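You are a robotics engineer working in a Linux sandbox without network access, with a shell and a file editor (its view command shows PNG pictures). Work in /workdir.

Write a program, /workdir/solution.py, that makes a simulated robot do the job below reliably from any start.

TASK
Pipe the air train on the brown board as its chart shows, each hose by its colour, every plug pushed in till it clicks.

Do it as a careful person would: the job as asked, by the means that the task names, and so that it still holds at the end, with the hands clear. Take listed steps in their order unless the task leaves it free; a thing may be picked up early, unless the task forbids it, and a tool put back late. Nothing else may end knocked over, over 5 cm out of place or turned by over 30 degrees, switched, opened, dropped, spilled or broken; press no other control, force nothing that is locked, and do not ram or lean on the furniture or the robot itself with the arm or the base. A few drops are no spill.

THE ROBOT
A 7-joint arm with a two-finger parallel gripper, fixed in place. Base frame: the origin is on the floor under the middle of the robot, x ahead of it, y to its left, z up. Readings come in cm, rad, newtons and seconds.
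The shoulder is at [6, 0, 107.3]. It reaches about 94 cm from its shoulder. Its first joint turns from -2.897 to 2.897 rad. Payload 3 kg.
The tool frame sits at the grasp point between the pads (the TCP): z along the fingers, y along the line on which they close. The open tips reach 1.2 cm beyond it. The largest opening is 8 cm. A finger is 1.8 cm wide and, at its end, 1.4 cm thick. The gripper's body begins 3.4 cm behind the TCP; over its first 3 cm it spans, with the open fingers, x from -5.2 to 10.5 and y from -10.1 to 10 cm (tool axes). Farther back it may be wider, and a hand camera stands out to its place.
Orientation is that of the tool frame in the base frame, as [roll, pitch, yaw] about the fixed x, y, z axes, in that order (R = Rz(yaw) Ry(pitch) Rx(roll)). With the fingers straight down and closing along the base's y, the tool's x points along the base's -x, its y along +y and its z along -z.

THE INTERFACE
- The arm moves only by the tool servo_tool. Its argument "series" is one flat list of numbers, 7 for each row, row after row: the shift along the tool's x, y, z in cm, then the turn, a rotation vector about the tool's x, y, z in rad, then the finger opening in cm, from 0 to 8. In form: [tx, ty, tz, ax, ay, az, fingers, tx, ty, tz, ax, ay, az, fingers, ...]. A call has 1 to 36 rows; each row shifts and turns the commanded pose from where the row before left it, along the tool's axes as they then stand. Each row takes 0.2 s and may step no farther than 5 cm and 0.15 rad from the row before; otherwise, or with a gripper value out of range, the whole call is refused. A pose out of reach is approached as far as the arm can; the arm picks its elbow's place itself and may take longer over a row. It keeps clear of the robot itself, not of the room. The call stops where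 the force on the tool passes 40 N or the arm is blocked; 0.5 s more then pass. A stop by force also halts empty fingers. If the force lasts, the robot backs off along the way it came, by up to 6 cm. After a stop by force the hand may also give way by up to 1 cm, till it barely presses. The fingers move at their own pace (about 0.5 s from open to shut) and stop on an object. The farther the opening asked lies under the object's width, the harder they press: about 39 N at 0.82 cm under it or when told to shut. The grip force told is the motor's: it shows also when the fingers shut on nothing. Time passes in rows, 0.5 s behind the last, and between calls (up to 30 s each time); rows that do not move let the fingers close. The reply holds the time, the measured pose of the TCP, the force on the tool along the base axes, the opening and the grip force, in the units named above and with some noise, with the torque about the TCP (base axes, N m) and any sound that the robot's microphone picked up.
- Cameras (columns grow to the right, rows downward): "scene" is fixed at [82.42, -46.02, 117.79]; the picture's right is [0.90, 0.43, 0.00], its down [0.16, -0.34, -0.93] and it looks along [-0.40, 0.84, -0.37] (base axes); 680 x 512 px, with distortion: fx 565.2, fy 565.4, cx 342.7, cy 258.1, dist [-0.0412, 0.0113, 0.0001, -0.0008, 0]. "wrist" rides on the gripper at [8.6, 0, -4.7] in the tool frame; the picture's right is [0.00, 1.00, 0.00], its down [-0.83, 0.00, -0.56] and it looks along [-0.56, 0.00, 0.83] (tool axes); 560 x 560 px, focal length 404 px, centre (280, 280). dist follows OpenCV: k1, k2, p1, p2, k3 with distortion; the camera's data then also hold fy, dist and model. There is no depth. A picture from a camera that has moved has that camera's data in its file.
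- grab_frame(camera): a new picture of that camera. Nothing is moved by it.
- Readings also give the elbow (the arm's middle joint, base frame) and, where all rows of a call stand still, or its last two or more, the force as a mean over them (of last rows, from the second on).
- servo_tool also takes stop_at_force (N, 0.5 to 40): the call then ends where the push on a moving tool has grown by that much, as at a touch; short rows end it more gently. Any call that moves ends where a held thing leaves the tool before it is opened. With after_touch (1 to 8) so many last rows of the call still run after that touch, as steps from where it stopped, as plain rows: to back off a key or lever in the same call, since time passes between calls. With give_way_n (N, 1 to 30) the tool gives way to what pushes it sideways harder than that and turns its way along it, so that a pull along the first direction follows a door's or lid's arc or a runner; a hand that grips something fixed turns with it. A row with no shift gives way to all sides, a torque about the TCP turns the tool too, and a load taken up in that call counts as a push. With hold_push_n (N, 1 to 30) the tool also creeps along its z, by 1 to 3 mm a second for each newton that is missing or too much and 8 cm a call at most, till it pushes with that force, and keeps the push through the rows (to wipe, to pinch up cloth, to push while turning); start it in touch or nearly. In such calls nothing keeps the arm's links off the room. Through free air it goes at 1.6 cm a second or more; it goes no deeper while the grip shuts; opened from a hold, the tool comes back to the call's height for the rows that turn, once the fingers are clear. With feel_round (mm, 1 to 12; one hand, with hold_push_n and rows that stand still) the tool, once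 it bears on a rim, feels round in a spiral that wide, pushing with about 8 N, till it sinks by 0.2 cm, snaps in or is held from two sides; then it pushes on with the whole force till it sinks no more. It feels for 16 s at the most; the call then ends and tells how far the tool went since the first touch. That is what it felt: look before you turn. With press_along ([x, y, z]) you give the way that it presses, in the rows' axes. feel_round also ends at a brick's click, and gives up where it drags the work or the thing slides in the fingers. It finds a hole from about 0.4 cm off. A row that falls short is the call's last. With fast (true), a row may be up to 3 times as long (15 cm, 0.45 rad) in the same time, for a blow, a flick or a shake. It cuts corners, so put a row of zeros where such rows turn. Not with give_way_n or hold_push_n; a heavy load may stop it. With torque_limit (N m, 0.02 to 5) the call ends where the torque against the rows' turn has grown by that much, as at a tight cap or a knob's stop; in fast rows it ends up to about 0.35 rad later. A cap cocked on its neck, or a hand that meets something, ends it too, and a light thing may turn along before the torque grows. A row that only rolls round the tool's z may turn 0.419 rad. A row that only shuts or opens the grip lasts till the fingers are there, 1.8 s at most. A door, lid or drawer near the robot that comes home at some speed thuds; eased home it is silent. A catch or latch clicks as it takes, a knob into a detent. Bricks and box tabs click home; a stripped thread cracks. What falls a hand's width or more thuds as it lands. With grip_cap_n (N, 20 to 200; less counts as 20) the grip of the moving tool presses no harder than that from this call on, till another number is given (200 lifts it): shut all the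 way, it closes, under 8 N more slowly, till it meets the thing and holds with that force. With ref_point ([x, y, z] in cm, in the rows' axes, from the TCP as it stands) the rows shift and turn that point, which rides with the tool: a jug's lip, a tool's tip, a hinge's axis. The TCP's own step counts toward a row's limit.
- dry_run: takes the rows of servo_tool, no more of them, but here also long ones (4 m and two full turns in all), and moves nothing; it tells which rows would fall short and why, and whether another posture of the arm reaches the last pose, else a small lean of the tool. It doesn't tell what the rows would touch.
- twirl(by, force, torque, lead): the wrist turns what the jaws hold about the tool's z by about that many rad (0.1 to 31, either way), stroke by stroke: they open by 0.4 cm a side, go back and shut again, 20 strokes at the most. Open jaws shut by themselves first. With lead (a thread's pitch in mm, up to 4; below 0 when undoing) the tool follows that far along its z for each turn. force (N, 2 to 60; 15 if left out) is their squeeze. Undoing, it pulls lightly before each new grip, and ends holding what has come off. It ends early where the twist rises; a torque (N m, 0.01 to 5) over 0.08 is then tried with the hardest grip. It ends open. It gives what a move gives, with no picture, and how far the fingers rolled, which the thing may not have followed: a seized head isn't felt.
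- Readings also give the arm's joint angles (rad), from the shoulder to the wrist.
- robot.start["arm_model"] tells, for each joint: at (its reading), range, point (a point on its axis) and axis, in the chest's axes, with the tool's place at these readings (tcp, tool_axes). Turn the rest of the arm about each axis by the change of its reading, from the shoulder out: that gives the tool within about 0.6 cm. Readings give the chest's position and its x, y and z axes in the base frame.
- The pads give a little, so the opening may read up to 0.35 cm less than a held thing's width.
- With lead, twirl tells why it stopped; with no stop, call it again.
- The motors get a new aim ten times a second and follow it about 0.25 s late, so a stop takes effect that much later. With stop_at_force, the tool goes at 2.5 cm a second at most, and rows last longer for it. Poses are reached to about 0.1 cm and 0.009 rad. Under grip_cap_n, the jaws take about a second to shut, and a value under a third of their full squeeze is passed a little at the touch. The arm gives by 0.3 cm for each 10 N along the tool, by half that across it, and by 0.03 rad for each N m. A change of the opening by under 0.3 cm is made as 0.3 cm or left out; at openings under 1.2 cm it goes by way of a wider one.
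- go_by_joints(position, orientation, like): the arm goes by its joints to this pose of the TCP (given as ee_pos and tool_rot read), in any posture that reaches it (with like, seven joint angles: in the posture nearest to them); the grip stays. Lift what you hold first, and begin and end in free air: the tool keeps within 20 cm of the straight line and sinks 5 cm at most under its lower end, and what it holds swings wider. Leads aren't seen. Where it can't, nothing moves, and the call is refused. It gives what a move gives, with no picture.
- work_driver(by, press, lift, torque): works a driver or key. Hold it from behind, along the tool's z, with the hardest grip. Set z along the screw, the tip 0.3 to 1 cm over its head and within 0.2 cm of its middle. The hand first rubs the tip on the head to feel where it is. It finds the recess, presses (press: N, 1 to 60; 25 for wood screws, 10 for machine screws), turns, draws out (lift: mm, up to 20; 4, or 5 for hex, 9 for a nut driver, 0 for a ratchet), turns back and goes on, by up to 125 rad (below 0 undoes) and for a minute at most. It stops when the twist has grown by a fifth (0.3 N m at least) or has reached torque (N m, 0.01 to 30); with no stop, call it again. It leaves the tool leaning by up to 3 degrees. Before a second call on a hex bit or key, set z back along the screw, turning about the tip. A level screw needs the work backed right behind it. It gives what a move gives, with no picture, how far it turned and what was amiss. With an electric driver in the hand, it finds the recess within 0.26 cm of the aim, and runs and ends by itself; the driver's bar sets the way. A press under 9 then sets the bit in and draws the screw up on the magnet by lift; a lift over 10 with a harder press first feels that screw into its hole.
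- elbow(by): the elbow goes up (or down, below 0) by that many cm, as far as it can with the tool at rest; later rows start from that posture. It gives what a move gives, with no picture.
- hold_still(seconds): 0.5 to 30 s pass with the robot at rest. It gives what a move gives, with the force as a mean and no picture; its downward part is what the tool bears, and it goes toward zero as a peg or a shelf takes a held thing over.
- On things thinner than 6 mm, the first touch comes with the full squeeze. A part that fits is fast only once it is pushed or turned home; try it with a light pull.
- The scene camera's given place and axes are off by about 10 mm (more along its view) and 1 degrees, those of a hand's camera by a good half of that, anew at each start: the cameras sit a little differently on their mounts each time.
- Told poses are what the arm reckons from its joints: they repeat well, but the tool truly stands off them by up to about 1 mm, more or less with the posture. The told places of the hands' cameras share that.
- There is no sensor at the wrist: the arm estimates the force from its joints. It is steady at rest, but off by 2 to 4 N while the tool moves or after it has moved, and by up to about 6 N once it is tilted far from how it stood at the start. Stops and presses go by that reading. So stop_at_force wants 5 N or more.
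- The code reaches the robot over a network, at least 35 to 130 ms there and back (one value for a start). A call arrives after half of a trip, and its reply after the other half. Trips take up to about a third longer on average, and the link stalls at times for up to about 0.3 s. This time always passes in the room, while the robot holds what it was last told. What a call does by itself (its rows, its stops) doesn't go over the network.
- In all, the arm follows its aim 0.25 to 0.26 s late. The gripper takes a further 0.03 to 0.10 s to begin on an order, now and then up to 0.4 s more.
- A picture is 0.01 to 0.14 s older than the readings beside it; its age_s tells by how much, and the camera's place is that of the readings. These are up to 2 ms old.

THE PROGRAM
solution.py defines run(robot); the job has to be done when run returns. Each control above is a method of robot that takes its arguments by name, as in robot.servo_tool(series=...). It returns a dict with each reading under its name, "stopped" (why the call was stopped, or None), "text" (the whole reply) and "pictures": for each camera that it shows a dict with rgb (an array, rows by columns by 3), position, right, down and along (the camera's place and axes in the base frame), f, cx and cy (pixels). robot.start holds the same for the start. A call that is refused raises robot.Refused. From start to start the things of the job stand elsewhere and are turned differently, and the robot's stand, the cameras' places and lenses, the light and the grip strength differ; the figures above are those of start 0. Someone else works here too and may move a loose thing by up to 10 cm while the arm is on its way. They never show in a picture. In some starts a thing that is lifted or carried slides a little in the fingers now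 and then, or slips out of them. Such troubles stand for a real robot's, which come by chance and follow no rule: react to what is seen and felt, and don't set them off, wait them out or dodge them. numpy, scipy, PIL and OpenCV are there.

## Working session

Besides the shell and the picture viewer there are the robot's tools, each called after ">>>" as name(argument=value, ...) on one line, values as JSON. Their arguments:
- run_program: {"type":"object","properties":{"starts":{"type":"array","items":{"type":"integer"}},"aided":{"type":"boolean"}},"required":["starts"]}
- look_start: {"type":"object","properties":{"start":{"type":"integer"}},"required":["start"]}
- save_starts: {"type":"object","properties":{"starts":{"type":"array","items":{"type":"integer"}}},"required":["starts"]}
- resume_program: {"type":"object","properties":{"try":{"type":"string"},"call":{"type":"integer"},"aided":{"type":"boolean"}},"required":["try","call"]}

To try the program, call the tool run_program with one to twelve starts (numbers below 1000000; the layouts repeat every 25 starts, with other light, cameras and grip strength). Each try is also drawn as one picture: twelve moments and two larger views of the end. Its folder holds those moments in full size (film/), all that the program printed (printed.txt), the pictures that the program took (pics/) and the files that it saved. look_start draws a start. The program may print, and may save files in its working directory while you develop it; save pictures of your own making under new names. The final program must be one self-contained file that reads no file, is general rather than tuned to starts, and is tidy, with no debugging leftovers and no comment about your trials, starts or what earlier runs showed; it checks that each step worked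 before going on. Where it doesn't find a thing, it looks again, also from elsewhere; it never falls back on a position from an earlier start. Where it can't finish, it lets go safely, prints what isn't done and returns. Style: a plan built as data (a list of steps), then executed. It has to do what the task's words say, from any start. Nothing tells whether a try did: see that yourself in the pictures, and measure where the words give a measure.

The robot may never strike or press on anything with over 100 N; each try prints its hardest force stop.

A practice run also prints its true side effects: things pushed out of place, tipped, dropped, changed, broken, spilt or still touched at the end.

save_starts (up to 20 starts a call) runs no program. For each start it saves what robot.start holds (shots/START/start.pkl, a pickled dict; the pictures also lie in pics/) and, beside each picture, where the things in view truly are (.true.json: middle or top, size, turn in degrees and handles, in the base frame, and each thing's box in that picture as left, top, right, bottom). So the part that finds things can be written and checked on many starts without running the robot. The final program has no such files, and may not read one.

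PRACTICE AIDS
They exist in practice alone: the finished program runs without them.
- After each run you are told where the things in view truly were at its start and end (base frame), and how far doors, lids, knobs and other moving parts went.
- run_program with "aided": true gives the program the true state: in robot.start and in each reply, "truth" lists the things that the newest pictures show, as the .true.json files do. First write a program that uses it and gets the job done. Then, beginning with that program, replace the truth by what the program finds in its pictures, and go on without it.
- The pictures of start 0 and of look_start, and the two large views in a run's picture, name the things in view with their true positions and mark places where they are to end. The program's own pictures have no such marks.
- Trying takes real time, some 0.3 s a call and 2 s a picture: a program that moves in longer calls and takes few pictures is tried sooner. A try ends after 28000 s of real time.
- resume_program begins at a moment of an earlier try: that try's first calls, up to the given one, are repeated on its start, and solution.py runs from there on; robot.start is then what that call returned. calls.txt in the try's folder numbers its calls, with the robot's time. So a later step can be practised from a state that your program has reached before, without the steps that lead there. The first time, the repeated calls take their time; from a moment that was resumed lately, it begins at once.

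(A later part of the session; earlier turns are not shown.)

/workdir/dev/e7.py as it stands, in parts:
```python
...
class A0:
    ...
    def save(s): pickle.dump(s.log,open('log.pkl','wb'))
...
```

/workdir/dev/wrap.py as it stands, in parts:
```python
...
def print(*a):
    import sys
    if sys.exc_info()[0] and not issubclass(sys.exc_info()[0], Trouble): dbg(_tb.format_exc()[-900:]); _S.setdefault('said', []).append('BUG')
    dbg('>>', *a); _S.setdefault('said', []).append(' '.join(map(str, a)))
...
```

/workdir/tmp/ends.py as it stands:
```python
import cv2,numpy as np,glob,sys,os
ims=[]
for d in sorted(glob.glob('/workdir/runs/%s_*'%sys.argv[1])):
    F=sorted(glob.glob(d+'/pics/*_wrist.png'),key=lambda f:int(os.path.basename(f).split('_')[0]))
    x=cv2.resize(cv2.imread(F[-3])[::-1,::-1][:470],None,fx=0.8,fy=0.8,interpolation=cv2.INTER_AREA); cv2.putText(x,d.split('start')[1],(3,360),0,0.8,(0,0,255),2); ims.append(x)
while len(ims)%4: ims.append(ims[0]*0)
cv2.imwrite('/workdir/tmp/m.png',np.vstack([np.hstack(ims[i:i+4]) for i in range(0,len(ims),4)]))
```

```bash
cd /workdir; python tmp/ends.py 049; ls runs/049_start804 runs/049_start804/film; wc -l runs/049_start804/calls.txt
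```

```text
runs/049_start804:
calls.txt
film
film.png
pics
printed.txt
solution.py

runs/049_start804/film:
00_0s.png
01_99s.png
02_198s.png
03_484s.png
04_823s.png
05_1131s.png
06_1550s.png
07_2122s.png
08_2746s.png
09_3375s.png
10_3939s.png
11_4592s.png
2899 runs/049_start804/calls.txt
```

View /workdir/runs/049_start804/film.png

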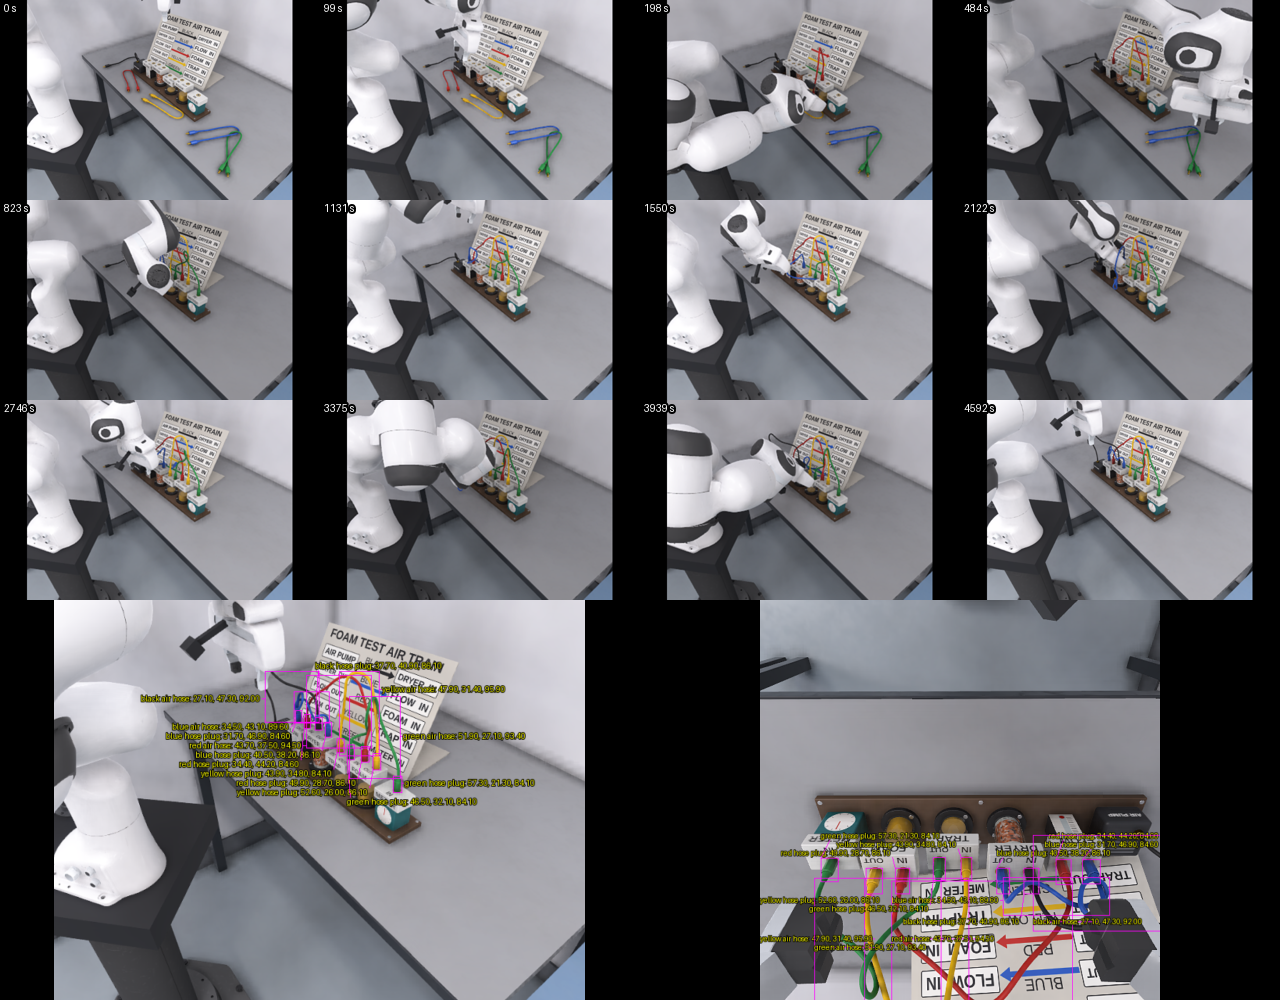

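View /workdir/tmp/m.png

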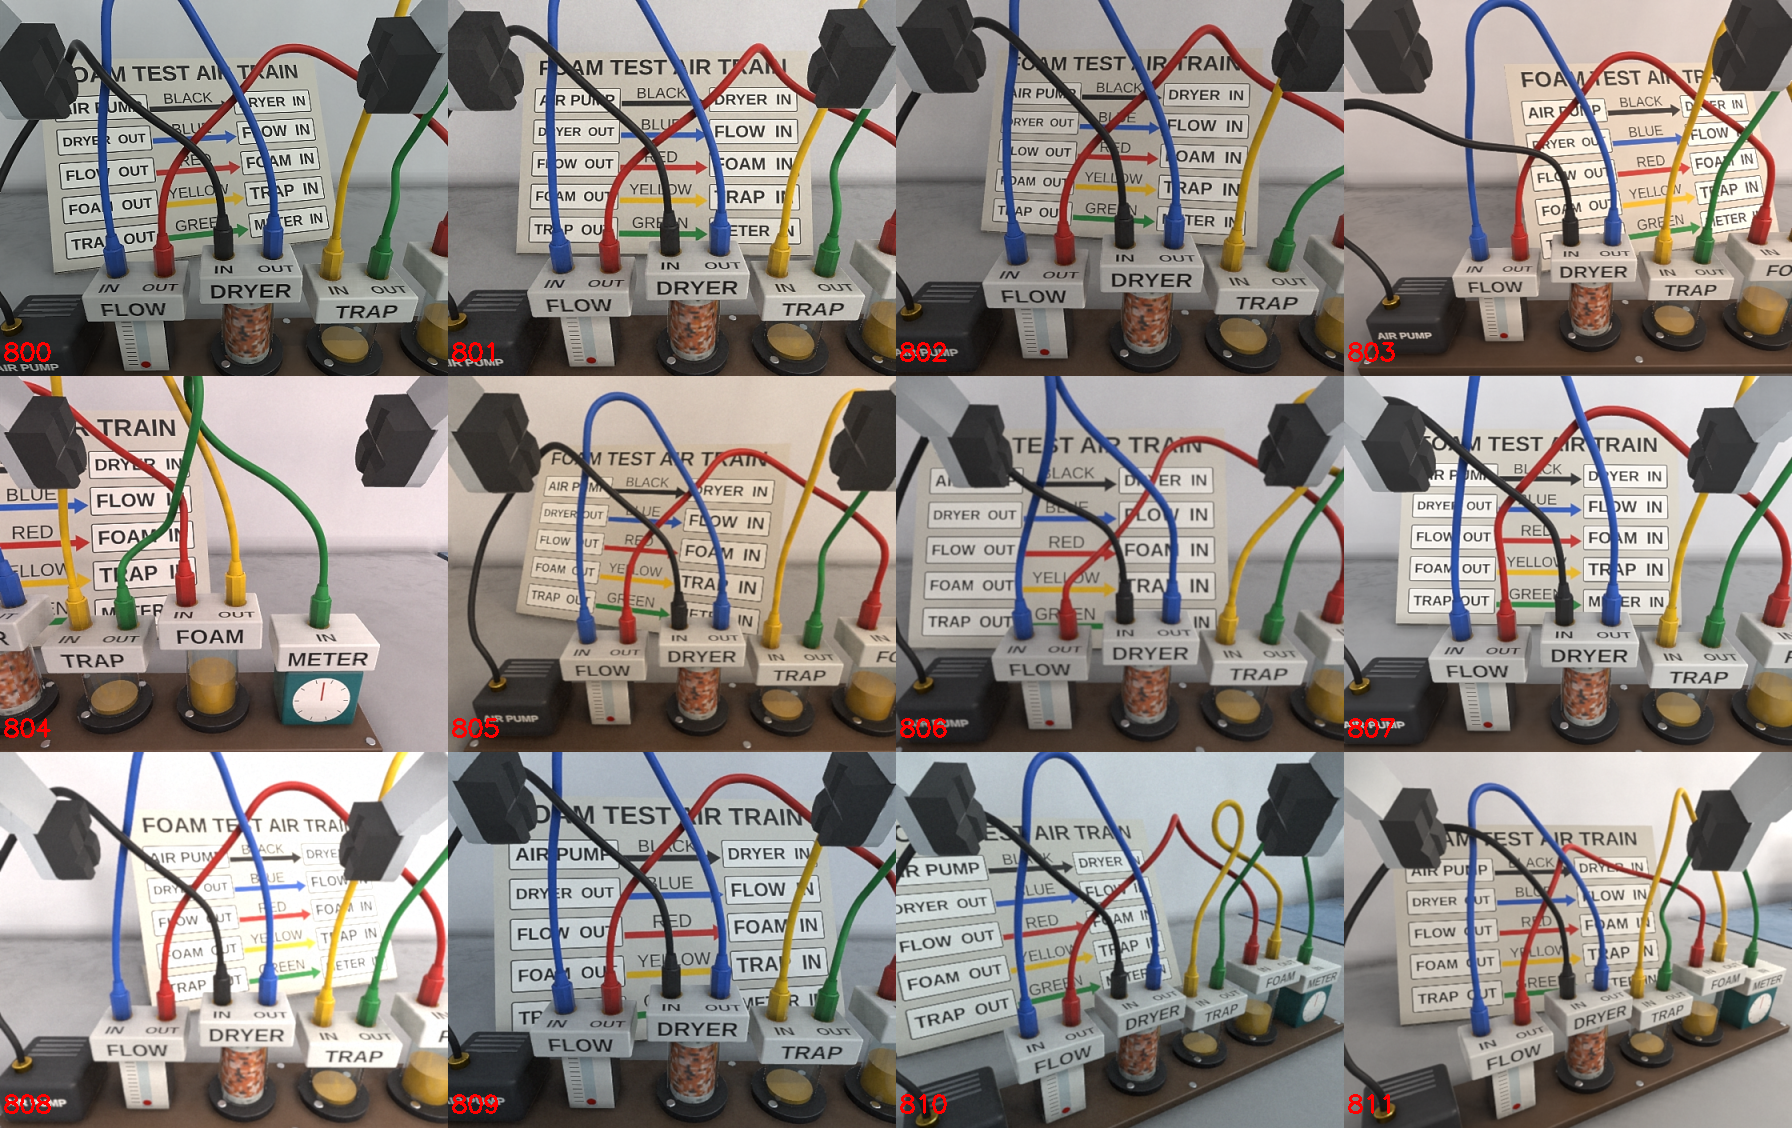

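```bash
cd /workdir; ls runs/049_start804/pics | tail -12; python - <<'E'
import glob
from PIL import Image
fs=sorted(glob.glob('runs/049_start804/pics/*wrist.png'), key=lambda f:int(f.split('/')[-1].split('_')[0]))[-6:]
print(fs)
ims=[Image.open(f).convert('RGB') for f in fs]
W=Image.new('RGB',(560*3,560*2))
for i,im in enumerate(ims): W.paste(im,((i%3)*560,(i//3)*560))
W.save('tmp/end804.png')
E
grep -n -i "force\b.*stop\|passed\|blocked" runs/049_start8*/calls.txt | head
```

```text
973_wrist.json
973_wrist.png
977_wrist.json
977_wrist.png
987_wrist.json
987_wrist.png
990_wrist.json
990_wrist.png
993_wrist.json
993_wrist.png
996_wrist.json
996_wrist.png
['runs/049_start804/pics/2982_wrist.png', 'runs/049_start804/pics/2987_wrist.png', 'runs/049_start804/pics/2991_wrist.png', 'runs/049_start804/pics/2995_wrist.png', 'runs/049_start804/pics/2998_wrist.png', 'runs/049_start804/pics/3002_wrist.png']
```

View /workdir/tmp/end804.png

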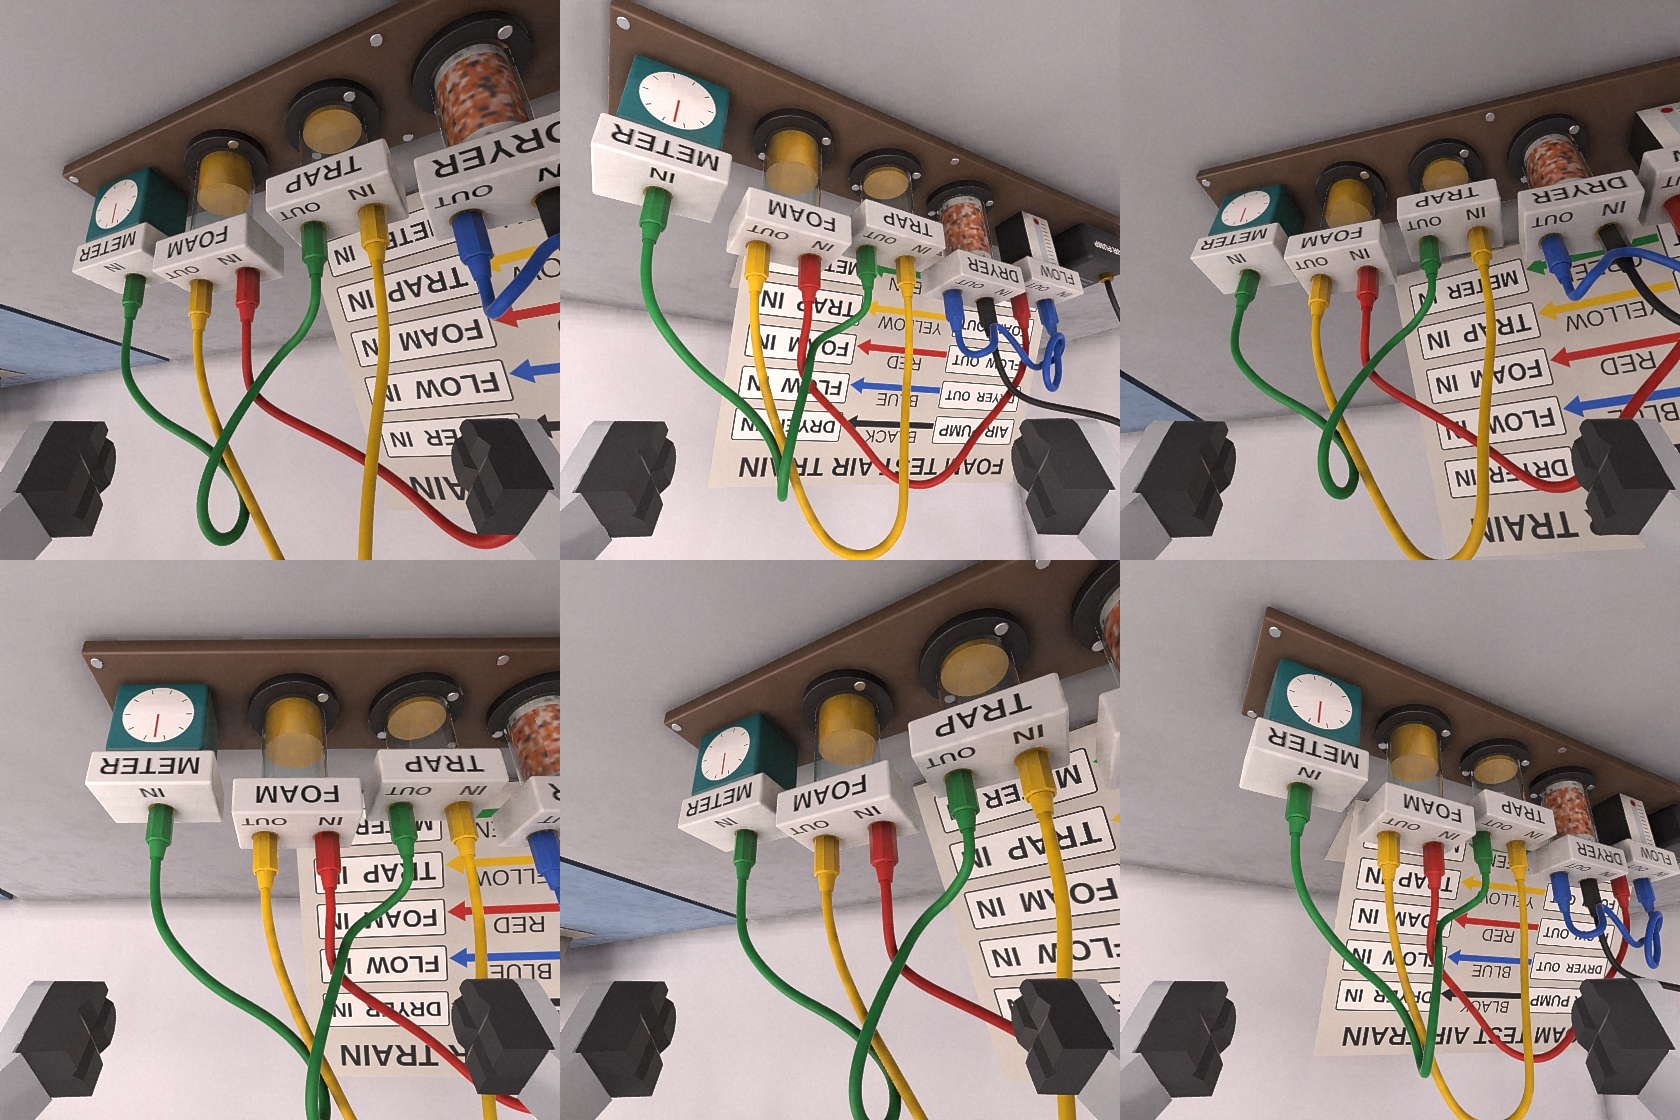

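```bash
cd /workdir; cmp solution.py dev/final_049.py && cmp solution.py runs/049_start804/solution.py && echo "solution.py is the tested file"; grep -n -i -E "open\(|\.save|imwrite|pickle|truth|start [0-9]|TODO|debug" solution.py | head; head -30 solution.py; tail -4 runs/049_start804/calls.txt
```

```text
solution.py is the tested file
"""Pipes the air train on the brown board: five hoses, each plug pushed in till it clicks.

Lengths are in cm, angles in rad. The board's frame has its origin on the table under FLOW IN:
s runs along the row of sockets to the right, d away from the robot, z up.
"""
import heapq
from collections import namedtuple
from contextlib import suppress
from functools import cached_property, lru_cache
from itertools import combinations, islice, permutations, product

import cv2
import numpy as np
from scipy.linalg import solveh_banded
from scipy.ndimage import map_coordinates
from scipy.optimize import least_squares
from scipy.spatial import cKDTree
from scipy.spatial.transform import Rotation as Rot

UP = np.array([0.0, 0.0, 1.0])
TABLE = 74.0
CAMERA_AT = np.array([8.6, 0.0, -4.7])
CAMERA_TILT = np.radians(34.2)

Pose = namedtuple("Pose", "p R")


class Trouble(Exception):
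    """A step did not work; its text says what was seen or felt."""

2896 4587.3 s go_by_joints
2897 4588.8 s go_by_joints
2898 4590.9 s go_by_joints
2899 4592.2 s go_by_joints
```

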